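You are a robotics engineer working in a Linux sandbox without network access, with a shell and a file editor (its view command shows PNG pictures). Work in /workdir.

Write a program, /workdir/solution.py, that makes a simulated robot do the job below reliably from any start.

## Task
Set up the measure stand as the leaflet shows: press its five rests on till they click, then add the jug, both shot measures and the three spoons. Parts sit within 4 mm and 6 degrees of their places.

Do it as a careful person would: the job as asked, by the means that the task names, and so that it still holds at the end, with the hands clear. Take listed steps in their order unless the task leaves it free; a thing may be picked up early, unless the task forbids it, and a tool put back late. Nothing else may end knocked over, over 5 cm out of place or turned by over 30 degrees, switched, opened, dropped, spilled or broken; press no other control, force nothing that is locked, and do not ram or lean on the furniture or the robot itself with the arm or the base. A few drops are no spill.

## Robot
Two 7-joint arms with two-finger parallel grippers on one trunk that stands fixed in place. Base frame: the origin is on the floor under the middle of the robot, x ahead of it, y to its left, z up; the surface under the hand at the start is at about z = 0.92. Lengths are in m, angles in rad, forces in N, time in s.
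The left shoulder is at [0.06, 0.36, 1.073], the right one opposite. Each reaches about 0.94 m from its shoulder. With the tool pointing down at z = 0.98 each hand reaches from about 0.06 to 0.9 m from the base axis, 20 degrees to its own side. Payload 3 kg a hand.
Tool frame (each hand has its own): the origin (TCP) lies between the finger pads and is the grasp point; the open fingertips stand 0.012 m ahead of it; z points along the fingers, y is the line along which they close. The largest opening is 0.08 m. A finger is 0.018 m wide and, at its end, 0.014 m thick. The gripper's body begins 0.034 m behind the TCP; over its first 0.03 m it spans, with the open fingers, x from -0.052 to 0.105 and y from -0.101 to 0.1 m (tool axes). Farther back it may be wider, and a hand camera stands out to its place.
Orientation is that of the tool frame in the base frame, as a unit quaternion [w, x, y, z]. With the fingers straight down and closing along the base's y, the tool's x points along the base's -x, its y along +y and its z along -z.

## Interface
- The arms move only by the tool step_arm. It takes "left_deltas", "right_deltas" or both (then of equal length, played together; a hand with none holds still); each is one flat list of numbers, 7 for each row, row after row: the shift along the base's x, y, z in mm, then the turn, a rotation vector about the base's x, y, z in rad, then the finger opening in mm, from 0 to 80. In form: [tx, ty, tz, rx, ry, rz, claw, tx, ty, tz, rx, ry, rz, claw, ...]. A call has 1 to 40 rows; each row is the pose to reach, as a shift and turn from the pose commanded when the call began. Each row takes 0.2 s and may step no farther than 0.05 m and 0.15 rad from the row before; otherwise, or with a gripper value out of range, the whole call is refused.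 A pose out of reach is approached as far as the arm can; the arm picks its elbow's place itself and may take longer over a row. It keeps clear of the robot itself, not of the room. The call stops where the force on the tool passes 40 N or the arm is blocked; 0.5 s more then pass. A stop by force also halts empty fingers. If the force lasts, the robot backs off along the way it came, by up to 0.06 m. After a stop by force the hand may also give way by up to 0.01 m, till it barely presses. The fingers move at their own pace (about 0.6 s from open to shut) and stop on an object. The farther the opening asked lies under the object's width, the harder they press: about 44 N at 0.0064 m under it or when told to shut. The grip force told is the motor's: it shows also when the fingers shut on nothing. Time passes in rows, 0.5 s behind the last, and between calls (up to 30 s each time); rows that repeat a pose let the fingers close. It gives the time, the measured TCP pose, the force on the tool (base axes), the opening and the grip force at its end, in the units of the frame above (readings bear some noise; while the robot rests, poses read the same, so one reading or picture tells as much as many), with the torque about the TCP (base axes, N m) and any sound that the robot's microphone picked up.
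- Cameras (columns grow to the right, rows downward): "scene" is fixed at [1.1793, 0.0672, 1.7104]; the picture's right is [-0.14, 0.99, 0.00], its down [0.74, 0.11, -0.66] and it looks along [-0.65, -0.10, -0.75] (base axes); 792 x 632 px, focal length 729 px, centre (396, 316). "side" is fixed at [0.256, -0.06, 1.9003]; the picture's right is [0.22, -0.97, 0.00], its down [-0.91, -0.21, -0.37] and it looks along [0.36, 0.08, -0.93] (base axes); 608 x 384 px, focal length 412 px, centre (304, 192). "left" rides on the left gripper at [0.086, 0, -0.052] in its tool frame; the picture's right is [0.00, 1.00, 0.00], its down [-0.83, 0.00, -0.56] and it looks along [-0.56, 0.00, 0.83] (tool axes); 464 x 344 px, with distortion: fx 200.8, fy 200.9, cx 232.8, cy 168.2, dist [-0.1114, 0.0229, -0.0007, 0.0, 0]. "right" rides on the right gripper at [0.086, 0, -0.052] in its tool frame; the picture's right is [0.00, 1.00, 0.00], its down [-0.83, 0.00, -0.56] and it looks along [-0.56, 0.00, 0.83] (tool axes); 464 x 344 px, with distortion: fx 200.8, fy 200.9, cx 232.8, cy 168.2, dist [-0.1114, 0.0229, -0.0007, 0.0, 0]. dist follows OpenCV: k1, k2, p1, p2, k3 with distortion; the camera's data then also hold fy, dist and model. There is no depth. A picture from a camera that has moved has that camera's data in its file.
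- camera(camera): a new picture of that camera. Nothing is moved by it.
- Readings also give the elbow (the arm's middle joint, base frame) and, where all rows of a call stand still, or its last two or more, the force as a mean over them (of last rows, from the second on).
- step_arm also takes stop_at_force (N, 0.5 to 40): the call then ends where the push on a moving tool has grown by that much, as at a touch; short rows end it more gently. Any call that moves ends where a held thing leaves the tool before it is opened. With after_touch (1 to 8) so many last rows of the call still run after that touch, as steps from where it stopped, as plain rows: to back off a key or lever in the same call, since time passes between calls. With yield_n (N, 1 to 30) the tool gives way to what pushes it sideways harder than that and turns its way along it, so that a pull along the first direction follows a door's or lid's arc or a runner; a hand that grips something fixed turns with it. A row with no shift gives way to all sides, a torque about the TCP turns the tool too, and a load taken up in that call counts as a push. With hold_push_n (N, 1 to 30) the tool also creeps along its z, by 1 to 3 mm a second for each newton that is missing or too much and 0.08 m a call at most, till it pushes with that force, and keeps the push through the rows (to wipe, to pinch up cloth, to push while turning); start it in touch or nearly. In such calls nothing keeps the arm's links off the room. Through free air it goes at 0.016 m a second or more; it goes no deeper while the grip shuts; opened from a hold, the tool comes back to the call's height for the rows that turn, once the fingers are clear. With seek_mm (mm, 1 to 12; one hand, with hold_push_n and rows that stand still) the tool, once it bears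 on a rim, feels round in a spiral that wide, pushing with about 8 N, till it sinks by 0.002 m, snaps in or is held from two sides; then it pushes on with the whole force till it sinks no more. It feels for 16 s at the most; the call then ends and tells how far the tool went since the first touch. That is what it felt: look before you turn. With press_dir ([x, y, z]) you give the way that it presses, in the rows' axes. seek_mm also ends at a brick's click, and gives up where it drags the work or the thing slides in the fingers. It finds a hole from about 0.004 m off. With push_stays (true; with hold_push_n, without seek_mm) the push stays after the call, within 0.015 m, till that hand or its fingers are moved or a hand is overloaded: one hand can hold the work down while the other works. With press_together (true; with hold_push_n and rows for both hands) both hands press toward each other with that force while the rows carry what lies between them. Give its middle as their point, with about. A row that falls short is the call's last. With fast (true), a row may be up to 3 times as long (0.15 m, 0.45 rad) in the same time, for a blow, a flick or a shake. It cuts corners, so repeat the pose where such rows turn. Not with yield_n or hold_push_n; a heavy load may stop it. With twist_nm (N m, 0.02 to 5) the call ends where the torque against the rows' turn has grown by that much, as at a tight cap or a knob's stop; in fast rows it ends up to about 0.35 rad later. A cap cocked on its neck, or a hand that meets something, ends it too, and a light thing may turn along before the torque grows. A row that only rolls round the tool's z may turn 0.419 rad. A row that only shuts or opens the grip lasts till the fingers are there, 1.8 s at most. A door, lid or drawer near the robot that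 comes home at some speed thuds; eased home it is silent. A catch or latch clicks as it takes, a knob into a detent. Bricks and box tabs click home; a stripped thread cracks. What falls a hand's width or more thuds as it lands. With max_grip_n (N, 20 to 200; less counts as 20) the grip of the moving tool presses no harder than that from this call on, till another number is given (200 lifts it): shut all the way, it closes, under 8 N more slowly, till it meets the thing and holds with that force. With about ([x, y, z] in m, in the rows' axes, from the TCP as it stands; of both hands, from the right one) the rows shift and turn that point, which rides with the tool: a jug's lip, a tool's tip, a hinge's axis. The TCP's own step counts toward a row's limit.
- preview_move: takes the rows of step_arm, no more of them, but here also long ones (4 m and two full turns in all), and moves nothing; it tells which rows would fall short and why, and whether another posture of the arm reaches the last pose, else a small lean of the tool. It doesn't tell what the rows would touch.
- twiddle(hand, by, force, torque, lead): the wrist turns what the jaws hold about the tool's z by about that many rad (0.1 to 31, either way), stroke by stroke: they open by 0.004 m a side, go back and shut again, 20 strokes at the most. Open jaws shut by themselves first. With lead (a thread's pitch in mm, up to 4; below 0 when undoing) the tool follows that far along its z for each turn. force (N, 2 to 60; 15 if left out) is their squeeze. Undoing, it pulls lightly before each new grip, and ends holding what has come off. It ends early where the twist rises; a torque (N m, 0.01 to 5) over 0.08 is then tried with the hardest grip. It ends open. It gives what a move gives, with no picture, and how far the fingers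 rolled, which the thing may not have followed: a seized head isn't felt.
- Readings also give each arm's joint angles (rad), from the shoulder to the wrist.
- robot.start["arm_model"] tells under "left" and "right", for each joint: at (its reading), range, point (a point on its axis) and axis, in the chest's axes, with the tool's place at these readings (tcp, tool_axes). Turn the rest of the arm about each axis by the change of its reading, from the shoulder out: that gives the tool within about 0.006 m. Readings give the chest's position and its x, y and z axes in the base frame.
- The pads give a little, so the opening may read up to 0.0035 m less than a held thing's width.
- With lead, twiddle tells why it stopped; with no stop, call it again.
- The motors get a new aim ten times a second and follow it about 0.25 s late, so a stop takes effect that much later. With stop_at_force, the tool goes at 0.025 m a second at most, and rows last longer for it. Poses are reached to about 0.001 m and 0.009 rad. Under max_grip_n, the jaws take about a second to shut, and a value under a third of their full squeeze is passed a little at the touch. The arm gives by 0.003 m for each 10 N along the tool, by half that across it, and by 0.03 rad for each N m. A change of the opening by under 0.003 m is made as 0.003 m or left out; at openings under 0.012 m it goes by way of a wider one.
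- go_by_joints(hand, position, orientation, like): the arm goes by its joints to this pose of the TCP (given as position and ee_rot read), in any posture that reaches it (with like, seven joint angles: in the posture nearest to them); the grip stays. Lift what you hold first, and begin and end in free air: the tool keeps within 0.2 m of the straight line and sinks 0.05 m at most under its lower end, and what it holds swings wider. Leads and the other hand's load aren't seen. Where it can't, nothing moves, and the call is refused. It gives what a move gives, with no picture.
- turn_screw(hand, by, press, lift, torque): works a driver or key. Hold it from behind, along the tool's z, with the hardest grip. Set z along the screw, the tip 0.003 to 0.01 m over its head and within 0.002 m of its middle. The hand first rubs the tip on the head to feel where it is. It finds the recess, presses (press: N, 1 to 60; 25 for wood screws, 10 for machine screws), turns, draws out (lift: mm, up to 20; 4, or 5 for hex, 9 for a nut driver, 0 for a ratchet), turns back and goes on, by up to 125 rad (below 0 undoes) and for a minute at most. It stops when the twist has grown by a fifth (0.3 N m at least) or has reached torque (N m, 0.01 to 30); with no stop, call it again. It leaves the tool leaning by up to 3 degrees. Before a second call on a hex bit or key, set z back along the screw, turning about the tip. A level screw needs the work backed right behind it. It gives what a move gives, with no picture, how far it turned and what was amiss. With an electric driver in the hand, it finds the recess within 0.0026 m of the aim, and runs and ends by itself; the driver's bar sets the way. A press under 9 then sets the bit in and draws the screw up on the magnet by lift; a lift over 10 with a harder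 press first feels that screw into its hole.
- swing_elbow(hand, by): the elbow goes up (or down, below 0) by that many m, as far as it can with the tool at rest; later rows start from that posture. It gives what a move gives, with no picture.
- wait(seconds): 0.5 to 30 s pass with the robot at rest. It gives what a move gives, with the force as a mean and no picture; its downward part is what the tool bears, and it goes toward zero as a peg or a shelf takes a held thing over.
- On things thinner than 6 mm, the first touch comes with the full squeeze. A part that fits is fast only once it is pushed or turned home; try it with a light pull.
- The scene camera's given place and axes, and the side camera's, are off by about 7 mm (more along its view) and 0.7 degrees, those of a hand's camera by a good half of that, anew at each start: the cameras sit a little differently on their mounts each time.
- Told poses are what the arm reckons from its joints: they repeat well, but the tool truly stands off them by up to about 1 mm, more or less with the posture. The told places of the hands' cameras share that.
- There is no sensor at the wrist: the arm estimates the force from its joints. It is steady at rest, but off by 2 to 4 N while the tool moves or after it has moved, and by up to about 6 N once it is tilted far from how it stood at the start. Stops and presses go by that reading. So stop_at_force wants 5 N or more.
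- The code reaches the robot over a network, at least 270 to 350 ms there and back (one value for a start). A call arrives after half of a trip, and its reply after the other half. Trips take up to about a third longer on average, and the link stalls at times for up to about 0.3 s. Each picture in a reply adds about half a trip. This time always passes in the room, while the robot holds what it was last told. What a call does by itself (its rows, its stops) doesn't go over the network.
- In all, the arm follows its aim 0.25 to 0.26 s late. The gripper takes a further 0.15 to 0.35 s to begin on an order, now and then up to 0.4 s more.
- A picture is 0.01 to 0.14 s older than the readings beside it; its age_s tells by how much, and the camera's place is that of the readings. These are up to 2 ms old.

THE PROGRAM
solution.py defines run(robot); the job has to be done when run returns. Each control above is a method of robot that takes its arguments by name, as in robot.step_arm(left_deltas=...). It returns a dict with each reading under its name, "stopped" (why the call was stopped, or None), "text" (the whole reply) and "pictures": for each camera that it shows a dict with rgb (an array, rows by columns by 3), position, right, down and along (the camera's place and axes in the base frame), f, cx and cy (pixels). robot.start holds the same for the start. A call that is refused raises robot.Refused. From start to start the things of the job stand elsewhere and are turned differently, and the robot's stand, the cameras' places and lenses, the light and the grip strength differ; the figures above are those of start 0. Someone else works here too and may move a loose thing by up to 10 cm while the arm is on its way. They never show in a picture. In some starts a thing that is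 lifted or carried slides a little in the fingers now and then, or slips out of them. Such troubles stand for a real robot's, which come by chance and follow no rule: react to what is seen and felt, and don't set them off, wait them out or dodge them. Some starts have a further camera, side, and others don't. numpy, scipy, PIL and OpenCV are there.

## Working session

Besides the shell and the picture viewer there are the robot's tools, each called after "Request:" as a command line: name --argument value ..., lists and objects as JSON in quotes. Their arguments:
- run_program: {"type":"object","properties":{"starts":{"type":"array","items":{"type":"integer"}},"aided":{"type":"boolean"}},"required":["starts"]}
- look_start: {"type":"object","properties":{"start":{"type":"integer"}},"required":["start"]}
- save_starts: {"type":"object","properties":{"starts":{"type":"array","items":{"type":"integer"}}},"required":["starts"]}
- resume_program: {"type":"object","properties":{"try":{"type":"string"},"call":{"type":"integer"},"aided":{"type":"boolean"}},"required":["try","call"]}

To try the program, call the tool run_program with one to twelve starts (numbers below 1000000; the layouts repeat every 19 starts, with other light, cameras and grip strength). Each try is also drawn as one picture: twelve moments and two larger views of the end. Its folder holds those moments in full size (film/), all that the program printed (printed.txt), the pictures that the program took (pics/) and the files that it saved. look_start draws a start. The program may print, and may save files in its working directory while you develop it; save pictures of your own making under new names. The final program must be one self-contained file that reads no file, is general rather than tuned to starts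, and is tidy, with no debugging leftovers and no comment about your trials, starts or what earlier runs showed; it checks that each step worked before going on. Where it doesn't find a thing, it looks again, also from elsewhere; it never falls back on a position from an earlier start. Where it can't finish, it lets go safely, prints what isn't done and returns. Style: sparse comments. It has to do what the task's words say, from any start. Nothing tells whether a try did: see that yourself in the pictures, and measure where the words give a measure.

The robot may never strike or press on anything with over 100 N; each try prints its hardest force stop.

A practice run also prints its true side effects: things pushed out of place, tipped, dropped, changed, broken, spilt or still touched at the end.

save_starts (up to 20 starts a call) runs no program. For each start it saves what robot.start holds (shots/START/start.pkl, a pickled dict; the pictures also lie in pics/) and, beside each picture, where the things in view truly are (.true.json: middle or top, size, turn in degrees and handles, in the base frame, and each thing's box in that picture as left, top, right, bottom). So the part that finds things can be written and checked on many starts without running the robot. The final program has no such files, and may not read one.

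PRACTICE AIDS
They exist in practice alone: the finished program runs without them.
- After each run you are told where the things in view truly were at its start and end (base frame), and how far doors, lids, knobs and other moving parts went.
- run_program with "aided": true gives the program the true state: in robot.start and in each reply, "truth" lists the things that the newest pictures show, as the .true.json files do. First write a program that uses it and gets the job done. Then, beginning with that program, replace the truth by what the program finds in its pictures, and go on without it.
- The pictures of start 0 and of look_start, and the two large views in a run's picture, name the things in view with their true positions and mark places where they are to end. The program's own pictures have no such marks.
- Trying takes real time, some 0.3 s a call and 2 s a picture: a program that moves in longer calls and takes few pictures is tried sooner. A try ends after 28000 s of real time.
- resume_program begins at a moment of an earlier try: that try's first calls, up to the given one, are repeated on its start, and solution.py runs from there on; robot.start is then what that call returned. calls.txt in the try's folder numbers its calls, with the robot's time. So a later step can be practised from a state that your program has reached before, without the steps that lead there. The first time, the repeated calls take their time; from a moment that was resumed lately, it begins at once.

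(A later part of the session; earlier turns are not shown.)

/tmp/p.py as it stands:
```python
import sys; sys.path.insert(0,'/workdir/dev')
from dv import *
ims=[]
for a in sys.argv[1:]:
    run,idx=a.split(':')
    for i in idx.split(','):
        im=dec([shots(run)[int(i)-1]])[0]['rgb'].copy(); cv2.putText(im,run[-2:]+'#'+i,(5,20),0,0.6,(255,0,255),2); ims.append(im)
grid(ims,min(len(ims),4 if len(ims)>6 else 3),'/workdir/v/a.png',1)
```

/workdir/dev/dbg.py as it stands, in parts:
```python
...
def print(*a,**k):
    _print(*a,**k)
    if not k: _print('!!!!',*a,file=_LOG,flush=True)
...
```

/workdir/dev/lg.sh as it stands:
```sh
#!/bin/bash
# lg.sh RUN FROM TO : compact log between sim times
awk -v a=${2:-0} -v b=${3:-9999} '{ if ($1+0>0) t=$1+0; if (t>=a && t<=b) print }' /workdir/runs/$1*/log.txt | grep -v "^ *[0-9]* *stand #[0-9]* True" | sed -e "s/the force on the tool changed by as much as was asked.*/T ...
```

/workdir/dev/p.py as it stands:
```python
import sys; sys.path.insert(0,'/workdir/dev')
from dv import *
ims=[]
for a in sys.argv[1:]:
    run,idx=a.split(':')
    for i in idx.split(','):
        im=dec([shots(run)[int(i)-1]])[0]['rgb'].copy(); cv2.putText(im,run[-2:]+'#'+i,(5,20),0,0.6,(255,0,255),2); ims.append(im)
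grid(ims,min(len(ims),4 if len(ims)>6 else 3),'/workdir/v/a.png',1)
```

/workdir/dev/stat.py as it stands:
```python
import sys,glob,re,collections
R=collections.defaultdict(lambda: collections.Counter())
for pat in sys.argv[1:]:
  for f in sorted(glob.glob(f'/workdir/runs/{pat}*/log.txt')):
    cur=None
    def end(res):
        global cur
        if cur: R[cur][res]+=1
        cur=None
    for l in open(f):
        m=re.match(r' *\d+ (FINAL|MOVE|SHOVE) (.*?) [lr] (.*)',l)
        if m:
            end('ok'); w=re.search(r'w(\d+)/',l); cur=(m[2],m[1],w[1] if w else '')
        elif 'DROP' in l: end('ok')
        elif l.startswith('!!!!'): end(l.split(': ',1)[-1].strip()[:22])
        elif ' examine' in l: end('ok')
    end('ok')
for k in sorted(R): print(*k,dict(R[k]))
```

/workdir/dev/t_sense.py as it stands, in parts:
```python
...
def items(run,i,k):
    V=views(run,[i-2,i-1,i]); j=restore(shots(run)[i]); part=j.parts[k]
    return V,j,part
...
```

Request:
run_program --starts '[80,81,82,83,84,85,86,87,88,89]' --aided true

```text
start 80: the program ran to its end; ended at 2232 s after 1305 calls; force stops 1, the hardest at 40 N; side effects: none; picture: runs/019_start80/film.png
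truly, at the start (base frame, m): walnut measure stand middle [0.736, -0.048, 0.931], turned -90.0 degrees; measuring jug middle [0.683, 0.385, 0.974], turned -139.0 degrees; double shot measure middle [0.576, 0.057, 0.958], turned -83.0 degrees; single shot measure middle [0.796, 0.209, 0.933], turned 126.0 degrees; measuring tablespoon middle [0.662, 0.218, 0.925], turned -90.0 degrees; measuring teaspoon middle [0.56, 0.147, 0.923], turned -117.0 degrees; bar spoon middle [0.636, -0.059, 0.932], turned -89.0 degrees; brass fork rest middle [0.566, -0.059, 0.936], turned 163.0 degrees; brass fork rest middle [0.524, -0.245, 0.928], turned 179.0 degrees; large spoon cup middle [0.549, -0.114, 0.937], turned 144.0 degrees; small spoon cup middle [0.562, -0.2, 0.939], turned -90.0 degrees; notched handle rest middle [0.567, -0.292, 0.935], turned -72.0 degrees; vodka bottle cap middle [0.962, 0.225, 1.196], turned -82.0 degrees; apple liqueur bottle cap middle [0.956, 0.345, 1.161], turned -94.0 degrees; narrow parts board middle [0.562, -0.175, 0.926], turned -90.0 degrees; vodka bottle middle [0.962, 0.225, 1.061], turned -82.0 degrees
truly, at the end (base frame, m): walnut measure stand middle [0.737, -0.046, 0.931], turned -90.0 degrees; measuring jug middle [0.754, 0.083, 0.988], turned -90.0 degrees; double shot measure middle [0.778, -0.022, 0.972], turned -146.0 degrees; single shot measure middle [0.73, -0.059, 0.947], turned 92.0 degrees; measuring tablespoon middle [0.775, -0.148, 0.954], turned -90.0 degrees; measuring teaspoon middle [0.728, -0.148, 0.957], turned -91.0 degrees; bar spoon middle [0.685, -0.049, 0.963], turned -90.0 degrees; brass fork rest middle [0.685, -0.106, 0.953], turned -90.0 degrees; brass fork rest middle [0.686, 0.044, 0.953],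 turned 90.0 degrees; large spoon cup middle [0.774, -0.181, 0.943], turned 84.0 degrees; small spoon cup middle [0.727, -0.181, 0.945], turned -152.0 degrees; notched handle rest middle [0.751, -0.121, 0.951], turned -90.0 degrees; ice tongs middle [0.608, -0.465, 0.931], turned -87.0 degrees; mixing glass middle [0.685, -0.68, 0.985], turned -90.0 degrees; lemon half middle [0.635, 0.727, 0.932], turned 50.0 degrees; lemon half middle [0.665, 0.676, 0.932], turned -90.0 degrees
truly, parts that move: syrup pump slides from 0 (shut) to 20 (open) mm: -0 at the start, -0 to -0 on the way, -0 at the end
forcing tablespoon: it slid in the fingers
The single measure: it is not where it was
The single measure: the left arm cannot go that way
The single measure: there is no room to take hold of it
The single measure: the left arm cannot go that way
The single measure: there is no room to take hold of it
The stand is set up.

start 81: the program ran to its end; ended at 1865 s after 1070 calls; force stops 0; side effects: none; picture: runs/019_start81/film.png
truly, at the start (base frame, m): walnut measure stand middle [0.636, 0.002, 0.931], turned -90.0 degrees; measuring jug middle [0.548, 0.472, 0.974], turned 176.0 degrees; double shot measure middle [0.456, 0.124, 0.958], turned -116.0 degrees; single shot measure middle [0.77, 0.313, 0.933], turned 115.0 degrees; measuring tablespoon middle [0.636, 0.261, 0.925], turned -101.0 degrees; measuring teaspoon middle [0.481, 0.26, 0.923], turned -92.0 degrees; bar spoon middle [0.543, -0.028, 0.932], turned -89.0 degrees; brass fork rest middle [0.462, 0.01, 0.947], turned -90.0 degrees; brass fork rest middle [0.498, -0.194, 0.928], turned -2.0 degrees; large spoon cup middle [0.441, -0.076, 0.937], turned -73.0 degrees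; small spoon cup middle [0.462, -0.15, 0.939], turned -90.0 degrees; notched handle rest middle [0.425, -0.262, 0.932], turned -174.0 degrees; narrow parts board middle [0.462, -0.125, 0.926], turned -90.0 degrees; cocktail strainer middle [0.644, -0.288, 0.927], turned -82.0 degrees; ice tongs middle [0.508, -0.415, 0.931], turned -87.0 degrees; measure stand leaflet middle [0.812, 0.0, 1.053], turned -90.0 degrees
truly, at the end (base frame, m): walnut measure stand middle [0.636, 0.005, 0.931], turned -90.0 degrees; measuring jug middle [0.651, 0.132, 0.988], turned -90.0 degrees; double shot measure middle [0.676, 0.031, 0.972], turned -44.0 degrees; single shot measure middle [0.629, -0.007, 0.947], turned 173.0 degrees; measuring tablespoon middle [0.675, -0.096, 0.954], turned -89.0 degrees; measuring teaspoon middle [0.628, -0.094, 0.957], turned -90.0 degrees; bar spoon middle [0.584, 0.003, 0.963], turned -89.0 degrees; brass fork rest middle [0.583, 0.095, 0.953], turned -90.0 degrees; brass fork rest middle [0.584, -0.055, 0.953], turned 91.0 degrees; large spoon cup middle [0.674, -0.13, 0.943], turned 130.0 degrees; small spoon cup middle [0.627, -0.13, 0.945], turned 71.0 degrees; notched handle rest middle [0.65, -0.07, 0.951], turned 90.0 degrees; mixing glass middle [0.585, -0.63, 0.985], turned -90.0 degrees; ice tongs middle [0.508, -0.415, 0.931], turned -87.0 degrees
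truly, parts that move: syrup pump slides from 0 (shut) to 20 (open) mm: -0 at the start, -0 to -0 on the way, -0 at the end
The fork rest: it slipped out of the fingers
The fork rest: it slid in the fingers
The handle rest: the fingers missed it
The small cup: it slid in the fingers
The large cup: it slid in the fingers
The teaspoon: the fingers met something on the way down
The single measure: it slid in the fingers
The stand is set up.

start 82: the program ran to its end; ended at 1483 s after 857 calls; force stops 0; side effects: none; picture: runs/019_start82/film.png
truly, at the start (base frame, m): walnut measure stand middle [0.736, 0.052, 0.931], turned -90.0 degrees; measuring jug middle [0.589, 0.472, 0.974], turned 145.0 degrees; double shot measure middle [0.574, 0.13, 0.958], turned -102.0 degrees; single shot measure middle [0.741, 0.47, 0.933], turned 14.0 degrees; measuring tablespoon middle [0.76, 0.282, 0.925], turned -70.0 degrees; measuring teaspoon middle [0.607, 0.32, 0.923], turned -77.0 degrees; bar spoon middle [0.64, 0.039, 0.932], turned -95.0 degrees; brass fork rest middle [0.558, 0.067, 0.947], turned -90.0 degrees; brass fork rest middle [0.532, 0.015, 0.936], turned 141.0 degrees; large spoon cup middle [0.558, -0.033, 0.937], turned -90.0 degrees; small spoon cup middle [0.559, -0.093, 0.939], turned -90.0 degrees; notched handle rest middle [0.559, -0.173, 0.945], turned 0.0 degrees; narrow parts board middle [0.559, -0.068, 0.926], turned -90.0 degrees; ice tongs middle [0.608, -0.365, 0.931], turned -87.0 degrees; cocktail strainer middle [0.744, -0.239, 0.927], turned -82.0 degrees
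truly, at the end (base frame, m): walnut measure stand middle [0.737, 0.053, 0.931], turned -90.0 degrees; measuring jug middle [0.753, 0.18, 0.988], turned -89.0 degrees; double shot measure middle [0.777, 0.078, 0.972], turned -37.0 degrees; single shot measure middle [0.729, 0.042, 0.947], turned 16.0 degrees; measuring tablespoon middle [0.775, -0.048, 0.954], turned -90.0 degrees; measuring teaspoon middle [0.728, -0.046, 0.957], turned -88.0 degrees; bar spoon middle [0.685, 0.051, 0.963], turned -89.0 degrees; brass fork rest middle [0.685, -0.008, 0.953], turned -89.0 degrees; brass fork rest middle [0.684, 0.142, 0.953], turned 90.0 degrees; large spoon cup middle [0.775, -0.082, 0.943], turned -154.0 degrees; small spoon cup middle [0.728, -0.082, 0.945], turned -147.0 degrees; notched handle rest middle [0.751, -0.022, 0.951], turned -90.0 degrees; mixing glass middle [0.685, -0.58, 0.985], turned -90.0 degrees; ice tongs middle [0.608, -0.365, 0.931], turned -87.0 degrees
truly, parts that move: syrup pump slides from 0 (shut) to 20 (open) mm: -0 at the start, -0 to -0 on the way, -0 at the end
forcing teaspoon: it slid in the fingers
The stand is set up.

start 83: the program ran to its end; ended at 2029 s after 1081 calls; force stops 0; side effects: none; picture: runs/019_start83/film.png
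truly, at the start (base frame, m): walnut measure stand middle [0.636, -0.148, 0.931], turned -90.0 degrees; measuring jug middle [0.567, 0.234, 0.974], turned -148.0 degrees; double shot measure middle [0.46, -0.044, 0.958], turned -85.0 degrees; single shot measure middle [0.761, 0.167, 0.933], turned -20.0 degrees; measuring tablespoon middle [0.582, 0.076, 0.925], turned -86.0 degrees; measuring teaspoon middle [0.476, 0.054, 0.923], turned -88.0 degrees; bar spoon middle [0.535, -0.157, 0.932], turned -93.0 degrees; brass fork rest middle [0.486, -0.105, 0.928], turned 54.0 degrees; brass fork rest middle [0.462, -0.183, 0.947], turned -93.0 degrees; large spoon cup middle [0.46, -0.237, 0.937], turned -93.0 degrees; small spoon cup middle [0.457, -0.297, 0.939], turned -93.0 degrees; notched handle rest middle [0.473, -0.382, 0.935], turned -33.0 degrees; apple liqueur bottle cap middle [0.856, 0.245, 1.161], turned -94.0 degrees; vodka bottle cap middle [0.862, 0.125, 1.196], turned -82.0 degrees; apple juice bottle cap middle [0.862, 0.355, 1.106], turned -76.0 degrees; apple liqueur bottle middle [0.856, 0.245, 1.044], turned -94.0 degrees
truly, at the end (base frame, m): walnut measure stand middle [0.636, -0.148, 0.931], turned -90.0 degrees; measuring jug middle [0.567, 0.234, 0.974], turned -148.0 degrees; double shot measure middle [0.46, -0.044, 0.958], turned -85.0 degrees; single shot measure middle [0.761, 0.167, 0.933], turned -20.0 degrees; measuring tablespoon middle [0.29, 0.046, 0.931], turned -88.0 degrees; measuring teaspoon middle [0.476, 0.054, 0.923], turned -88.0 degrees; bar spoon middle [0.535, -0.157, 0.932], turned -93.0 degrees; brass fork rest middle [0.583, -0.208, 0.953], turned 90.0 degrees; brass fork rest middle [0.584, -0.058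, 0.953], turned 89.0 degrees; large spoon cup middle [0.672, -0.283, 0.943], turned 131.0 degrees; small spoon cup middle [0.625, -0.283, 0.945], turned -149.0 degrees; notched handle rest middle [0.649, -0.223, 0.951], turned 90.0 degrees; ice tongs middle [0.508, -0.565, 0.931], turned -87.0 degrees; side plate middle [0.565, 0.61, 0.93], turned -90.0 degrees; lemon half middle [0.595, 0.627, 0.932], turned -20.0 degrees; mixing glass middle [0.585, -0.78, 0.985], turned -90.0 degrees
truly, parts that move: syrup pump slides from 0 (shut) to 20 (open) mm: -0 at the start, -0 to -0 on the way, -0 at the end
The fork rest: it slipped out of the fingers
The fork rest: it slipped out of the fingers
The fork rest: it slipped out of the fingers
The fork rest: it slipped out of the fingers
The large cup: it slid in the fingers
The tablespoon: it slipped out of the fingers
The tablespoon: it slipped out of the fingers
The tablespoon: there is no room to take hold of it
The tablespoon: it is not where it was
The tablespoon: the fingers missed it
The tablespoon: it is not where it was
The tablespoon: it is not where it was
The tablespoon: it is not where it was
The tablespoon: it is not where it was
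The tablespoon: it is not where it was
The tablespoon: it is not where it was
The tablespoon: it is not where it was
The tablespoon: it is not where it was
The tablespoon: the fingers missed it
The tablespoon: it is not where it was
The tablespoon: it is not where it was
The tablespoon: it is not where it was
The tablespoon: it is not where it was
The tablespoon: it is not where it was
The tablespoon: it is not where it was
The tablespoon: it is not where it was
The tablespoon: it is not where it was
The tablespoon: it is not where it was
The tablespoon: it is not where it was
The tablespoon: it is not where it was
The tablespoon: it is not where it was
The tablespoon: it is not where it was
Stopped: the tablespoon will not go in its place
Not done: tablespoon, teaspoon, bar spoon, single measure, double measure, jug

start 84: the program ran to its end; ended at 1421 s after 815 calls; force stops 0; side effects: none; picture: runs/019_start84/film.png
truly, at the start (base frame, m): walnut measure stand middle [0.736, 0.052, 0.931], turned -90.0 degrees; measuring jug middle [0.761, 0.441, 0.974], turned -47.0 degrees; double shot measure middle [0.569, 0.133, 0.958], turned -95.0 degrees; single shot measure middle [0.565, 0.417, 0.933], turned 15.0 degrees; measuring tablespoon middle [0.683, 0.276, 0.925], turned -86.0 degrees; measuring teaspoon middle [0.608, 0.328, 0.923], turned -92.0 degrees; bar spoon middle [0.639, 0.032, 0.932], turned -93.0 degrees; brass fork rest middle [0.52, -0.229, 0.928], turned 154.0 degrees; brass fork rest middle [0.562, 0.015, 0.947], turned -90.0 degrees; large spoon cup middle [0.562, -0.04, 0.937], turned -90.0 degrees; small spoon cup middle [0.562, -0.1, 0.939], turned -90.0 degrees; notched handle rest middle [0.591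, -0.173, 0.934], turned 0.0 degrees; narrow parts board middle [0.562, -0.075, 0.926], turned -90.0 degrees; ice tongs middle [0.608, -0.365, 0.931], turned -87.0 degrees; cocktail strainer middle [0.744, -0.239, 0.927], turned -82.0 degrees; measure stand leaflet middle [0.912, 0.05, 1.053], turned -90.0 degrees
truly, at the end (base frame, m): walnut measure stand middle [0.735, 0.052, 0.931], turned -90.0 degrees; measuring jug middle [0.752, 0.18, 0.988], turned -90.0 degrees; double shot measure middle [0.776, 0.076, 0.972], turned -19.0 degrees; single shot measure middle [0.727, 0.04, 0.947], turned 19.0 degrees; measuring tablespoon middle [0.772, -0.047, 0.954], turned -90.0 degrees; measuring teaspoon middle [0.726, -0.048, 0.957], turned -90.0 degrees; bar spoon middle [0.683, 0.051, 0.963], turned -90.0 degrees; brass fork rest middle [0.683, 0.142, 0.953], turned -90.0 degrees; brass fork rest middle [0.683, -0.008, 0.953], turned -90.0 degrees; large spoon cup middle [0.771, -0.083, 0.943], turned -175.0 degrees; small spoon cup middle [0.724, -0.083, 0.945], turned -161.0 degrees; notched handle rest middle [0.748, -0.023, 0.951], turned -90.0 degrees; mixing glass middle [0.685, -0.58, 0.985], turned -90.0 degrees; ice tongs middle [0.608, -0.365, 0.931], turned -87.0 degrees
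truly, parts that move: syrup pump slides from 0 (shut) to 20 (open) mm: -0 at the start, -0 to -0 on the way, -0 at the end
The teaspoon: the fingers met something on the way down
The stand is set up.

start 85: the program ran to its end; ended at 2342 s after 1303 calls; force stops 0; side effects: none; picture: runs/019_start85/film.png
truly, at the start (base frame, m): walnut measure stand middle [0.636, -0.148, 0.931], turned -90.0 degrees; measuring jug middle [0.714, 0.278, 0.974], turned 64.0 degrees; double shot measure middle [0.474, -0.058, 0.958], turned -104.0 degrees; single shot measure middle [0.475, 0.224, 0.933], turned 90.0 degrees; measuring tablespoon middle [0.615, 0.103, 0.925], turned -63.0 degrees; measuring teaspoon middle [0.515, 0.098, 0.923], turned -75.0 degrees; bar spoon middle [0.528, -0.135, 0.932], turned -89.0 degrees; brass fork rest middle [0.434, -0.113, 0.936], turned -159.0 degrees; brass fork rest middle [0.452, -0.164, 0.947], turned -90.0 degrees; large spoon cup middle [0.452, -0.219, 0.937], turned -90.0 degrees; small spoon cup middle [0.452, -0.279, 0.939], turned -90.0 degrees; notched handle rest middle [0.453, -0.359, 0.945], turned 0.0 degrees; apple liqueur bottle cap middle [0.856, 0.245, 1.161], turned -94.0 degrees; vodka bottle cap middle [0.862, 0.125, 1.196], turned -82.0 degrees; apple juice bottle cap middle [0.862, 0.355, 1.106], turned -76.0 degrees; apple liqueur bottle middle [0.856, 0.245, 1.044], turned -94.0 degrees
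truly, at the end (base frame, m): walnut measure stand middle [0.636, -0.146, 0.931], turned -90.0 degrees; measuring jug middle [0.651, -0.019, 0.988], turned -90.0 degrees; double shot measure middle [0.676, -0.121, 0.972], turned 173.0 degrees; single shot measure middle [0.628, -0.157, 0.947], turned 72.0 degrees; measuring tablespoon middle [0.674, -0.248, 0.954], turned -91.0 degrees; measuring teaspoon middle [0.626, -0.246, 0.957], turned -89.0 degrees; bar spoon middle [0.583, -0.15, 0.963], turned -90.0 degrees; brass fork rest middle [0.584, -0.206, 0.953], turned 91.0 degrees; brass fork rest middle [0.584, -0.056, 0.953], turned -90.0 degrees; large spoon cup middle [0.673, -0.281, 0.943], turned -101.0 degrees; small spoon cup middle [0.626, -0.281, 0.945], turned -144.0 degrees; notched handle rest middle [0.65, -0.221, 0.951], turned -90.0 degrees; ice tongs middle [0.508, -0.565, 0.931], turned -87.0 degrees; lemon half middle [0.535, 0.627, 0.932], turned 50.0 degrees; lemon half middle [0.565, 0.576, 0.932], turned -90.0 degrees; side plate middle [0.565, 0.61, 0.93], turned -90.0 degrees
truly, parts that move: syrup pump slides from 0 (shut) to 20 (open) mm: -0 at the start, -0 to -0 on the way, -0 at the end
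The large cup: it slipped out of the fingers
The tablespoon: it slipped out of the fingers
The single measure: it slipped out of the fingers
The stand is set up.

start 86: the program ran to its end; ended at 880 s after 506 calls; force stops 0; side effects: none; picture: runs/019_start86/film.png
truly, at the start (base frame, m): walnut measure stand middle [0.636, -0.098, 0.931], turned -90.0 degrees; measuring jug middle [0.611, 0.405, 0.974], turned -141.0 degrees; double shot measure middle [0.464, -0.018, 0.958], turned -105.0 degrees; single shot measure middle [0.735, 0.159, 0.933], turned 86.0 degrees; measuring tablespoon middle [0.642, 0.184, 0.925], turned -57.0 degrees; measuring teaspoon middle [0.502, 0.143, 0.923], turned -80.0 degrees; bar spoon middle [0.534, -0.157, 0.932], turned -92.0 degrees; brass fork rest middle [0.476, -0.081, 0.936], turned -136.0 degrees; brass fork rest middle [0.462, -0.135, 0.947], turned -90.0 degrees; large spoon cup middle [0.462, -0.19, 0.937], turned -90.0 degrees; small spoon cup middle [0.462, -0.273, 0.939], turned -76.0 degrees; notched handle rest middle [0.489, -0.367, 0.935], turned 0.0 degrees; cocktail strainer middle [0.644, -0.388, 0.927], turned -82.0 degrees; narrow parts board middle [0.462, -0.225, 0.926], turned -90.0 degrees; shaker lid middle [0.835, -0.415, 1.07], turned -90.0 degrees; vodka bottle cap middle [0.862, 0.175, 1.196], turned -82.0 degrees
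truly, at the end (base frame, m): walnut measure stand middle [0.638, -0.098, 0.931], turned -90.0 degrees; measuring jug middle [0.611, 0.405, 0.974], turned -141.0 degrees; double shot measure middle [0.464, -0.018, 0.958], turned -105.0 degrees; single shot measure middle [0.735, 0.159, 0.933], turned 86.0 degrees; measuring tablespoon middle [0.674, -0.197, 0.954], turned -90.0 degrees; measuring teaspoon middle [0.461, 0.2, 0.927], turned 36.0 degrees; bar spoon middle [0.534, -0.157, 0.932], turned -92.0 degrees; brass fork rest middle [0.586, -0.158, 0.953], turned 91.0 degrees; brass fork rest middle [0.585, -0.008, 0.953], turned -90.0 degrees; large spoon cup middle [0.675, -0.233, 0.943], turned -152.0 degrees; small spoon cup middle [0.628, -0.233, 0.945], turned -126.0 degrees; notched handle rest middle [0.651, -0.173, 0.951], turned -90.0 degrees; ice tongs middle [0.508, -0.515, 0.931], turned -87.0 degrees; mixing glass middle [0.585, -0.73, 0.985], turned -90.0 degrees; narrow parts board middle [0.462, -0.225, 0.926], turned -90.0 degrees; cocktail strainer middle [0.644, -0.388, 0.927], turned -82.0 degrees
truly, parts that move: syrup pump slides from 0 (shut) to 20 (open) mm: -0 at the start, -0 to -0 on the way, -0 at the end; second bar drawer slides from 0 (shut) to 340 (open) mm: 0 at the start, 0 to 0 on the way, 0 at the end
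forcing teaspoon: it slid in the fingers
Traceback (most recent call last):
  File "solution.py", line 2165, in run
    try: _run(robot)
         ~~~~^^^^^^^
  File "solution.py", line 2049, in run
    job.work()
    ~~~~~~~~^^
  File "solution.py", line 2035, in work
    self.advance(part)
    ~~~~~~~~~~~~^^^^^^
  File "solution.py", line 2198, in _adv2
    L('=== FORCED'); job.lose(part); part.last_pose=shift(*_RNG.uniform(-.03,.03,2),0)@part.last_pose
                                                    ~~~~~~~~~~~~~~~~~~~~~~~~~~~~~~~~~~^~~~~~~~~~~~~~~
ValueError: matmul: Input operand 1 does not have enough dimensions (has 0, gufunc core with signature (n?,k),(k,m?)->(n?,m?) requires 1)

start 87: the program ran to its end; ended at 1511 s after 873 calls; force stops 0; side effects: none; picture: runs/019_start87/film.png
truly, at the start (base frame, m): walnut measure stand middle [0.736, -0.098, 0.931], turned -90.0 degrees; measuring jug middle [0.76, 0.426, 0.974], turned -18.0 degrees; double shot measure middle [0.566, 0.004, 0.958], turned -101.0 degrees; single shot measure middle [0.835, 0.251, 0.933], turned 31.0 degrees; measuring tablespoon middle [0.759, 0.129, 0.925], turned -74.0 degrees; measuring teaspoon middle [0.676, 0.176, 0.923], turned -95.0 degrees; bar spoon middle [0.635, -0.095, 0.932], turned -95.0 degrees; brass fork rest middle [0.53, -0.302, 0.928], turned 135.0 degrees; brass fork rest middle [0.529, -0.126, 0.928], turned -170.0 degrees; large spoon cup middle [0.566, -0.192, 0.937], turned -90.0 degrees; small spoon cup middle [0.566, -0.252, 0.939], turned -90.0 degrees; notched handle rest middle [0.567, -0.332, 0.945], turned 0.0 degrees; vodka bottle cap middle [0.962, 0.175, 1.196], turned -82.0 degrees; apple liqueur bottle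 cap middle [0.956, 0.295, 1.161], turned -94.0 degrees; narrow parts board middle [0.566, -0.227, 0.926], turned -90.0 degrees; vodka bottle middle [0.962, 0.175, 1.061], turned -82.0 degrees
truly, at the end (base frame, m): walnut measure stand middle [0.738, -0.097, 0.931], turned -90.0 degrees; measuring jug middle [0.754, 0.032, 0.988], turned -89.0 degrees; double shot measure middle [0.778, -0.072, 0.972], turned -172.0 degrees; single shot measure middle [0.73, -0.108, 0.947], turned 18.0 degrees; measuring tablespoon middle [0.775, -0.196, 0.954], turned -90.0 degrees; measuring teaspoon middle [0.727, -0.196, 0.957], turned -91.0 degrees; bar spoon middle [0.685, -0.097, 0.963], turned -90.0 degrees; brass fork rest middle [0.685, -0.007, 0.953], turned -90.0 degrees; brass fork rest middle [0.686, -0.157, 0.953], turned -89.0 degrees; large spoon cup middle [0.776, -0.232, 0.943], turned -147.0 degrees; small spoon cup middle [0.729, -0.232, 0.945], turned -137.0 degrees; notched handle rest middle [0.752, -0.172, 0.951], turned -89.0 degrees; ice tongs middle [0.608, -0.515, 0.931], turned -87.0 degrees; lemon half middle [0.635, 0.677, 0.932], turned 50.0 degrees; lemon half middle [0.665, 0.625, 0.932], turned -90.0 degrees; side plate middle [0.665, 0.66, 0.93], turned -90.0 degrees
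truly, parts that move: syrup pump slides from 0 (shut) to 20 (open) mm: -0 at the start, -0 to -0 on the way, -0 at the end
The fork rest: it is not where it was
forcing teaspoon: it slid in the fingers
forcing teaspoon: it slid in the fingers
The stand is set up.

start 88: the program ran to its end; ended at 720 s after 411 calls; force stops 1, the hardest at 40 N; side effects: none; picture: runs/019_start88/film.png
truly, at the start (base frame, m): walnut measure stand middle [0.686, -0.048, 0.931], turned -90.0 degrees; measuring jug middle [0.668, 0.35, 0.974], turned 113.0 degrees; double shot measure middle [0.516, 0.024, 0.958], turned -93.0 degrees; single shot measure middle [0.712, 0.208, 0.933], turned -167.0 degrees; measuring tablespoon middle [0.647, 0.178, 0.925], turned -87.0 degrees; measuring teaspoon middle [0.516, 0.162, 0.923], turned -47.0 degrees; bar spoon middle [0.584, -0.076, 0.932], turned -89.0 degrees; brass fork rest middle [0.509, -0.041, 0.947], turned -92.0 degrees; brass fork rest middle [0.535, -0.311, 0.928], turned -11.0 degrees; large spoon cup middle [0.505, -0.141, 0.937], turned -92.0 degrees; small spoon cup middle [0.503, -0.201, 0.939], turned -92.0 degrees; notched handle rest middle [0.501, -0.281, 0.945], turned -2.0 degrees; vodka bottle cap middle [0.912, 0.225, 1.196], turned -82.0 degrees; vodka bottle middle [0.912, 0.225, 1.061], turned -82.0 degrees; apple liqueur bottle middle [0.906, 0.345, 1.044], turned -94.0 degrees; narrow parts board middle [0.504, -0.176, 0.926], turned -92.0 degrees
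truly, at the end (base frame, m): walnut measure stand middle [0.686, -0.047, 0.931], turned -90.0 degrees; measuring jug middle [0.668, 0.35, 0.974], turned 113.0 degrees; double shot measure middle [0.516, 0.024, 0.958], turned -93.0 degrees; single shot measure middle [0.712, 0.208, 0.933], turned -167.0 degrees; measuring tablespoon middle [0.549, 0.368, 0.93], turned -19.0 degrees; measuring teaspoon middle [0.516, 0.162, 0.923], turned -47.0 degrees; bar spoon middle [0.584, -0.076, 0.932], turned -89.0 degrees; brass fork rest middle [0.634, 0.043, 0.953], turned -90.0 degrees; brass fork rest middle [0.634, -0.107, 0.953], turned -89.0 degrees; large spoon cup middle [0.724, -0.182, 0.943], turned -158.0 degrees; small spoon cup middle [0.677, -0.182, 0.945], turned -156.0 degrees; notched handle rest middle [0.7, -0.122, 0.951], turned -90.0 degrees; ice tongs middle [0.558, -0.465, 0.931], turned -87.0 degrees; lemon half middle [0.615, 0.676, 0.932], turned -90.0 degrees; mixing glass middle [0.635, -0.68, 0.985], turned -90.0 degrees; side plate middle [0.615, 0.71, 0.93], turned -90.0 degrees
Traceback (most recent call last):
  File "solution.py", line 2165, in run
    try: _run(robot)
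         ~~~~^^^^^^^
  File "solution.py", line 2049, in run
    job.work()
    ~~~~~~~~^^
  File "solution.py", line 2035, in work
    self.advance(part)
    ~~~~~~~~~~~~^^^^^^
  File "solution.py", line 2198, in _adv2
    L('=== FORCED'); job.lose(part); part.last_pose=shift(*_RNG.uniform(-.03,.03,2),0)@part.last_pose
                                                    ~~~~~~~~~~~~~~~~~~~~~~~~~~~~~~~~~~^~~~~~~~~~~~~~~
ValueError: matmul: Input operand 1 does not have enough dimensions (has 0, gufunc core with signature (n?,k),(k,m?)->(n?,m?) requires 1)

start 89: the program ran to its end; ended at 772 s after 457 calls; force stops 0; side effects: none; picture: runs/019_start89/film.png
truly, at the start (base frame, m): walnut measure stand middle [0.686, -0.048, 0.931], turned -90.0 degrees; measuring jug middle [0.537, 0.364, 0.974], turned -33.0 degrees; double shot measure middle [0.511, 0.058, 0.958], turned -72.0 degrees; single shot measure middle [0.742, 0.274, 0.933], turned 56.0 degrees; measuring tablespoon middle [0.623, 0.179, 0.925], turned -81.0 degrees; measuring teaspoon middle [0.5, 0.187, 0.923], turned -73.0 degrees; bar spoon middle [0.596, -0.062, 0.932], turned -92.0 degrees; brass fork rest middle [0.52, -0.003, 0.928], turned -32.0 degrees; brass fork rest middle [0.524, -0.091, 0.936], turned 46.0 degrees; large spoon cup middle [0.506, -0.144, 0.937], turned -91.0 degrees; small spoon cup middle [0.506, -0.204, 0.939], turned -91.0 degrees; notched handle rest middle [0.505, -0.284, 0.945], turned -1.0 degrees; vodka bottle cap middle [0.912, 0.225, 1.196], turned -82.0 degrees; narrow parts board middle [0.506, -0.179, 0.926], turned -91.0 degrees; apple liqueur bottle cap middle [0.906, 0.345, 1.161], turned -94.0 degrees; vodka bottle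 middle [0.912, 0.225, 1.061], turned -82.0 degrees
truly, at the end (base frame, m): walnut measure stand middle [0.686, -0.047, 0.931], turned -90.0 degrees; measuring jug middle [0.537, 0.364, 0.974], turned -33.0 degrees; double shot measure middle [0.511, 0.058, 0.958], turned -72.0 degrees; single shot measure middle [0.742, 0.274, 0.933], turned 56.0 degrees; measuring tablespoon middle [0.403, -0.007, 0.93], turned -29.0 degrees; measuring teaspoon middle [0.5, 0.187, 0.923], turned -73.0 degrees; bar spoon middle [0.596, -0.062, 0.932], turned -92.0 degrees; brass fork rest middle [0.634, 0.043, 0.953], turned -90.0 degrees; brass fork rest middle [0.633, -0.107, 0.953], turned -90.0 degrees; large spoon cup middle [0.722, -0.183, 0.943], turned -154.0 degrees; small spoon cup middle [0.675, -0.182, 0.945], turned -148.0 degrees; notched handle rest middle [0.699, -0.122, 0.951], turned -90.0 degrees; narrow parts board middle [0.506, -0.179, 0.926], turned -91.0 degrees; ice tongs middle [0.558, -0.465, 0.931], turned -87.0 degrees; mixing glass middle [0.635, -0.68, 0.985], turned -90.0 degrees
truly, parts that move: syrup pump slides from 0 (shut) to 20 (open) mm: -0 at the start, -0 to -0 on the way, -0 at the end
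Traceback (most recent call last):
  File "solution.py", line 2165, in run
    try: _run(robot)
         ~~~~^^^^^^^
  File "solution.py", line 2049, in run
    job.work()
    ~~~~~~~~^^
  File "solution.py", line 2035, in work
    self.advance(part)
    ~~~~~~~~~~~~^^^^^^
  File "solution.py", line 2198, in _adv2
    L('=== FORCED'); job.lose(part); part.last_pose=shift(*_RNG.uniform(-.03,.03,2),0)@part.last_pose
                                                    ~~~~~~~~~~~~~~~~~~~~~~~~~~~~~~~~~~^~~~~~~~~~~~~~~
ValueError: matmul: Input operand 1 does not have enough dimensions (has 0, gufunc core with signature (n?,k),(k,m?)->(n?,m?) requires 1)
```

```bash
cd /workdir; python3 dev/stat.py 019 | grep spoon; grep -h -B4 -A3 "passed\|40 N" runs/019_start8[08]/log.txt | cut -c1-190; echo; W=150 dev/lg.sh 019_start83 700 1300 | grep -v "SENSE\|search #\|stand #\|TOUCH" | head -70
```

```text
bar spoon FINAL 4 {'ok': 6}
tablespoon FINAL 15 {'ok': 7, 'it slipped out of the ': 2}
tablespoon MOVE 1 {'the fingers missed it': 1}
tablespoon MOVE 15 {'ok': 31, 'it slid in the fingers': 1, 'the fingers missed it': 1, 'it slipped out of the ': 1}
tablespoon MOVE 40 {'ok': 6}
tablespoon SHOVE  {'it is not where it was': 22, 'ok': 10}
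teaspoon FINAL 15 {'ok': 6}
teaspoon MOVE 1 {'ok': 1}
teaspoon MOVE 15 {'ok': 15, 'the fingers met someth': 2, 'it slid in the fingers': 4}
teaspoon MOVE 28 {'ok': 15}
1157   SENSE teaspoon #145 0.77 t176 -> 0.77 t176
1157 examine teaspoon r #145 0.77 (-171.4 5.7 20.8 y-120.1 t176.9) err[0, 0, -2] ty-29.0 tt177 
1157 MOVE teaspoon r c5.6 (-171.4 5.7 20.6 y130.6 t3.1) -> (-170.6 6.0 19.8 y130.2 t0.2) w28/39 r0
1190     . r {'stop_at_force': 6} (-171.2 5.0 21.0 y130.2 t2.8) F [-1.0, 0.1, 2.3] the force on the tool changed by as much as was asked; the commanded p  
1202     . r {'stop_at_force': 6} (-169.8 5.4 20.4 y129.7 t0.2) F [-2.0, 0.0, 0.1] the force on the tool passed its limit at 40 N (the readings are from   
1217   SENSE teaspoon #150 0.76 t177 -> 0.76 t177
1217 examine teaspoon r #150 0.76 (-171.0 6.2 20.6 y-122.1 t177.8) err[1, 0, -1] ty-32.0 tt177 
1217 MOVE teaspoon r c5.5 (-171.0 6.2 20.4 y128.5 t2.2) -> (-170.6 6.0 19.8 y130.2 t0.2) w28/39 r0
--
 565 FINAL large cup r c0.4 (-181.6 -93.0 23.7 y73.9 t1.1) -> (37.3 -135.0 30.5 y7.9 t0.0) w43/56 r0
 590   stand #71 True 0.84 (-0.4 -0.1 0.1 y-0.2 t0.0)
 600     . r {'hold_push_n': 30} (38.2 -135.1 26.9 y8.0 t0.8) F [-6.7, -2.0, 29.5]  snap 
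 602   pressed [ 0.9 -0.1 -3.6] 3.9
 603     . r {} (38.0 -135.2 28.0 y7.9 t0.4) F [1.2, 0.4, 0.5] the force on the tool passed its limit at 40 N (the readings are from   
 604 === SCENARIO tablespoon
 623 examine tablespoon l #74 0.75 (-37.5 188.4 2.1 y1.9 t12.2) err[0, 0, -1] ty-87.0 tt12 
 623 MOVE tablespoon l c0.3 (-38.8 224.3 19.1 y-88.0 t0.4) -> (-220.0 399.6 17.3 y-88.0 t0.1) w15/27 r0

 736 ex fork rest r #95 0.85 (-298.5 221.3 0.1 y85.7 t0.5) err[0, 1, 0] ty174.0 tt0 
 736 FINAL fork rest r c0.7 (-298.6 221.0 39.0 y85.7 t0.5) -> (-52.0 -60.0 52.9 y0.0 t0.0) w6/18 r0
 771     . r {hp: 12} (-51.5 -60.0 54.1 y-0.0 t0.3) F [-4.8, -1.1, 12.8]   
 774     . r {hp: 30} (-52.1 -60.2 53.4 y-0.0 t0.4) F [-9.7, -3.0, 28.5]  snap 
 775   pressed [-0.1 -0.2  0.5] 0.2
 801 ex handle rest l #101 0.86 (-166.0 -251.6 14.9 y177.1 t88.2) err[1, -1, -1] ty-32.0 tt90 
 801 MOVE handle rest l c6.8 (-163.8 -210.3 26.0 y-93.0 t21.2) -> (-327.9 140.5 42.7 y177.2 t63.0) w28/33 r4
 812   ELBOW left [0.267, 0.135, 1.1891]
 859 ex handle rest r #106 0.90 (-321.3 141.1 -0.0 y87.2 t0.8) err[1, 1, 0] ty178.0 tt0 
 859 FINAL handle rest r c0.3 (-321.7 141.1 28.8 y87.2 t0.8) -> (14.0 -75.0 42.9 y0.0 t0.0) w14/26 r0
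 892     . r {hp: 30} (14.2 -75.9 42.6 y-0.2 t0.8) F [-9.0, -4.9, 30.1]  snap 
 893   pressed [-0.  -0.9 -0.3] 3.5
 906 ex small cup r #111 0.90 (-179.0 -150.0 8.6 y57.0 t0.8) err[1, 0, -1] ty-93.0 tt0 
 906 FINAL small cup r c0.3 (-179.0 -150.2 25.6 y53.5 t0.8) -> (-9.8 -135.0 31.0 y-3.5 t0.0) w33/46 r0
 936     . r {hp: 30} (-9.9 -135.9 30.7 y-3.6 t0.5) F [-6.2, -2.9, 29.8]  snap 
 937   pressed [-0.4 -0.8 -0.3] 2.5
 951 ex large cup r #116 0.90 (-176.4 -89.8 8.1 y-0.0 t1.0) err[1, 0, -1] ty-93.0 tt0 
 951 FINAL large cup r c0.3 (-176.6 -90.0 24.6 y57.1 t1.0) -> (37.3 -135.0 30.5 y12.1 t0.0) w43/56 r0
 969   held #118 gap 41.6 0.17/0.58 err[1, -1, 12] ty-138.0 tt0 SLID t0 err[1, 0, -1] ty-138.0 tt0
 969 ASIDE large cup (37.6 -134.3 42.7 y-45.1 t0.4)
!!!! The large cup: it slid in the fingers
 989 ex large cup r #121 0.91 (-320.3 100.1 0.7 y2.3 t0.9) err[0, 1, -1] ty-138.0 tt0 
 989 FINAL large cup r c0.3 (-320.5 100.1 17.2 y92.1 t0.9) -> (37.3 -135.0 30.5 y-0.2 t0.0) w43/56 r0
1024     . r {hp: 12} (37.3 -134.2 38.4 y-0.1 t0.6) F [-3.2, 0.8, 11.9]   
1029     . r {hp: 30, seek: 4} (38.5 -137.1 30.3 y-0.1 t0.6) F [-0.2, 1.1, 2.2] SANK snap [[0.001, -0.0027, -0.008]]
1029   pressed [ 1.2 -2.1 -0.2] 2.2
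1032 === SCENARIO tablespoon
1051 ex tablespoon l #127 0.74 (-52.4 185.8 1.7 y3.9 t12.5) err[1, 0, -1] ty-86.0 tt12 
1051 MOVE tablespoon l c1.8 (-55.8 231.0 18.9 y-85.8 t20.1) -> (-300.6 209.1 18.2 y-86.0 t19.1) w15/27 r1
1095   tumbled tablespoon #132 0 0.70 (-297.1 162.7 1.7 y3.3 t12.1) err[1, -1, -1] ty-86.0 tt12 1s
1095 ex tablespoon l #132 0.70 (-297.1 162.7 1.9 y3.2 t12.2) err[1, -1, -1] ty-86.0 tt12 
1095 MOVE tablespoon l c0.1 (-300.2 207.8 17.0 y-86.6 t1.6) -> (-300.5 208.8 15.3 y-86.6 t0.2) w15/27 r0
1133 ex tablespoon l #137 0.70 (-298.1 163.4 1.7 y2.6 t12.5) err[1, 0, -1] ty-87.0 tt12 
1133 MOVE tablespoon l c0.7 (-300.7 208.6 16.6 y-87.2 t1.6) -> (-307.8 204.0 15.3 y-27.2 t0.2) w15/27 r0
1172 ex tablespoon l #142 0.78 (-269.0 182.2 1.9 y62.2 t12.7) err[0, -1, -1] ty-28.0 tt12 
1194 ex tablespoon r #145 0.77 (-268.5 183.1 1.6 y62.2 t12.5) err[1, 0, -1] ty-28.0 tt12 
1194 FINAL tablespoon r c5.7 (-301.8 199.9 20.8 y154.3 t13.0) -> (35.7 -102.6 50.0 y90.7 t15.2) w15/23 r0
1219     . r {} (-296.7 194.2 41.3 y153.4 t13.0) F [-0.9, -0.4, 1.5] the held thing left the tool; the commanded pose is now the measured o  
1219 FELL tablespoon (-263.7 176.8 21.9 y61.3 t12.3)
1219 LOSE tablespoon 0.77
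!!!! The tablespoon: it slipped out of the fingers
1222 MISSING tablespoon ['tablespoon']
1256 ex? tablespoon l #153 0.80 (-278.6 181.9 1.7 y62.9 t12.7) err[1, 0, -1] ty-27.0 tt12 
1277 ex tablespoon r #156 0.79 (-278.4 183.4 2.0 y62.6 t12.8) err[1, 1, -1] ty-27.0 tt12 
1277 FINAL tablespoon r c6.0 (-317.2 200.7 22.1 y156.2 t16.0) -> (34.7 -98.1 52.2 y91.8 t20.7) w15/23 r0
```

```bash
cd /workdir; python3 - <<'E'
import glob,re,collections
D=collections.defaultdict(list)
for f in sorted(glob.glob('runs/01[3-9]_*/log.txt')):
    L=open(f).read().split('\n'); cur=None
    for i,l in enumerate(L):
        m=re.match(r' *\d+ FINAL (\w+ \w+) \w c\S+ .*-> \(\S+ \S+ (\S+) y(\S+) t(\S+)\) w(\S+)',l)
        if m: cur=m
        if ' pressed ' in l and cur:
            v=[float(x) for x in l[l.index('[')+1:l.index(']')].split()]
            nxt=L[i+1]
            bad='40 N' in nxt or 'pop' in nxt
            D[cur[1]].append((round(float(cur[2])+v[2],1),round(float(cur[3])),f[5:8]+'_'+f.split('start')[1][:2],'BAD' if bad else ''))
for k,v in D.items():
    v.sort(); print(k,len(v),[x for x in v[:10]],'| bad:',[x for x in v if x[3]])
E
grep -h "40 N" runs/01[3-9]*/log.txt | cut -c1-110
```

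```text
fork rest 84 [(51.4, 0, '016_61', ''), (51.5, 0, '016_62', ''), (51.6, 0, '016_67', ''), (51.9, 0, '013_41', ''), (51.9, 0, '015_54', ''), (52.1, 0, '015_56', ''), (52.2, 0, '013_43', ''), (52.2, 0, '015_56', ''), (52.2, 0, '019_81', ''), (52.2, 0, '019_88', '')] | bad: []
handle rest 41 [(41.2, 0, '016_60', ''), (41.5, 0, '016_69', ''), (41.6, 0, '015_48', ''), (41.6, 0, '016_63', ''), (41.7, 0, '013_38', ''), (42.0, 0, '013_46', ''), (42.0, 0, '015_58', ''), (42.2, 0, '019_87', ''), (42.4, 0, '013_41', ''), (42.4, 0, '015_56', '')] | bad: []
small cup 41 [(29.0, 5, '016_62', ''), (29.9, 1, '016_64', ''), (30.0, 3, '015_56', ''), (30.2, 10, '013_46', ''), (30.3, 8, '016_70', ''), (30.3, 9, '019_82', ''), (30.3, 11, '016_65', ''), (30.4, -1, '019_81', ''), (30.4, 5, '013_41', ''), (30.4, 5, '016_63', '')] | bad: []
large cup 41 [(26.6, 11, '015_56', ''), (26.9, 8, '019_88', 'BAD'), (26.9, 9, '019_80', ''), (27.4, 10, '013_41', ''), (27.5, 9, '015_50', ''), (28.5, -3, '015_59', ''), (28.6, 13, '013_42', ''), (28.6, 18, '016_68', 'BAD'), (28.8, 11, '013_38', ''), (28.8, 20, '015_49', '')] | bad: [(26.9, 8, '019_88', 'BAD'), (28.6, 18, '016_68', 'BAD'), (29.1, 3, '016_71', 'BAD'), (29.3, 8, '015_55', 'BAD')]
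 669     . r {'hold_push_n': 30, 'seek_mm': 4} (-18.9 -134.0 41.8 y2.7 t0.5) F [-1.1, -0.3, 0.3] the force on 
 944     . r {} (36.5 -134.8 28.9 y8.2 t0.7) F [2.1, 0.4, -1.3] the force on the tool passed its limit at 40 N
 271     . l {} (-152.4 43.8 24.1 y-124.4 t36.0) F [-4.4, 1.9, 3.9] the force on the tool passed its limit at 
 963 examine bar spoon l #118 0.40 None  
 560     . r {} (37.4 -134.7 28.9 y18.1 t0.9) F [-0.7, -1.4, 1.0] the force on the tool passed its limit at 40
1032 examine? tablespoon r #150 0.40 None  
 656     . r {} (37.3 -134.8 29.6 y3.6 t0.8) F [2.3, 1.2, -0.2] the force on the tool passed its limit at 40 N
1202     . r {'stop_at_force': 6} (-169.8 5.4 20.4 y129.7 t0.2) F [-2.0, 0.0, 0.1] the force on the tool passe
 603     . r {} (38.0 -135.2 28.0 y7.9 t0.4) F [1.2, 0.4, 0.5] the force on the tool passed its limit at 40 N 
 771 examine tablespoon l #89 0.40 None  
```

```bash
cd /workdir; W=150 dev/lg.sh 019_start83 1300 1560 | grep -v "search #\|stand #\|TOUCH" | head -40; python3 dev/p.py 019_start83:157,162,163,164,165,166
```

```text
1302 FELL tablespoon (-278.0 183.7 22.0 y62.8 t12.8)
1302 LOSE tablespoon 0.79
!!!! The tablespoon: it slipped out of the fingers
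1305 MISSING tablespoon ['tablespoon']
1341   tumbled tablespoon #164 0 0.54 (75.3 150.5 49.5 y-169.7 t117.7) err[407, -77, 40] ty-88.0 tt69 2s
1341   SENSE tablespoon #164 0.54 t118 -> 0.57 t63
1341 ex? tablespoon l #164 0.57 (40.0 152.4 28.4 y160.8 t63.0) err[390, -75, 31] ty-88.0 tt69 
!!!! The tablespoon: there is no room to take hold of it
1355   tumbled tablespoon #167 0 0.49 (51.2 125.5 7.1 y-23.4 t52.2) err[415, -36, -8] ty-88.0 tt69 1s
1355   SENSE tablespoon #167 0.49 t52 -> 0.49 t52
1355 LOSE tablespoon 0.49
1355 ex tablespoon l #167 0.49 None  
1355 MISSING tablespoon ['tablespoon']
1395   tumbled tablespoon #174 0 0.54 (-91.7 63.8 2.4 y-158.2 t61.0) err[271, -162, -14] ty-88.0 tt69 1s
1395   SENSE tablespoon #174 0.54 t61 -> 0.54 t61
1395 ex? tablespoon r #174 0.54 (-91.7 63.8 2.4 y-158.2 t61.0) err[271, -162, -14] ty-88.0 tt69 
1395 SHOVE tablespoon r (-70.2 33.0 28.3 y105.1 t0.1) [-19.  -5.]
1412   hover #175 GONE 0.05 err[271, -162, -14] ty-88.0 tt69
!!!! The tablespoon: it is not where it was
1423   tumbled tablespoon #178 0 0.57 (-63.0 63.1 44.6 y-153.5 t114.4) err[268, -162, 43] ty-88.0 tt69 2s
1423   SENSE tablespoon #178 0.57 t114 -> 0.57 t114
1423 ex tablespoon r #178 0.57 (-63.0 63.1 44.6 y-153.5 t114.4) err[268, -162, 43] ty-88.0 tt69 
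1423 MOVE tablespoon r c10.9 (-94.2 -13.3 75.2 y25.8 t51.2) -> (-341.7 194.8 60.2 y-145.7 t66.2) w15/27 r44
1434   hover #179  0.25 err[268, -162, 43] ty-88.0 tt69
!!!! The tablespoon: the fingers missed it
1458   tumbled tablespoon #182 0 0.57 (-57.2 65.5 42.2 y142.9 t108.4) err[287, -155, 7] ty-88.0 tt69 2s
1458   SENSE tablespoon #182 0.57 t108 -> 0.57 t108
1458 ex tablespoon r #182 0.57 (-57.2 65.5 42.2 y142.9 t108.4) err[287, -155, 7] ty-88.0 tt69 
1458 SHOVE tablespoon r (-69.0 38.1 28.3 y90.1 t0.1) [20.  0.]
1478   hover #183 GONE 0.11 err[287, -155, 7] ty-88.0 tt69
!!!! The tablespoon: it is not where it was
1488   tumbled tablespoon #186 0 0.56 (-53.8 74.0 38.1 y141.8 t107.5) err[289, -147, 3] ty-88.0 tt69 2s
1488   SENSE tablespoon #186 0.56 t107 -> 0.56 t107
1488 ex tablespoon r #186 0.56 (-53.8 74.0 38.1 y141.8 t107.5) err[289, -147, 3] ty-88.0 tt69 
1488 SHOVE tablespoon r (-66.3 46.5 45.7 y90.3 t0.1) [20.  0.]
1508   hover #187 GONE 0.13 err[289, -147, 3] ty-88.0 tt69
!!!! The tablespoon: it is not where it was
1518   tumbled tablespoon #190 0 0.58 (-53.8 72.0 38.5 y146.8 t106.7) err[288, -151, 6] ty-88.0 tt69 2s
1518   SENSE tablespoon #190 0.58 t107 -> 0.58 t107
1518 ex tablespoon r #190 0.58 (-53.8 72.0 38.5 y146.8 t106.7) err[288, -151, 6] ty-88.0 tt69 
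```

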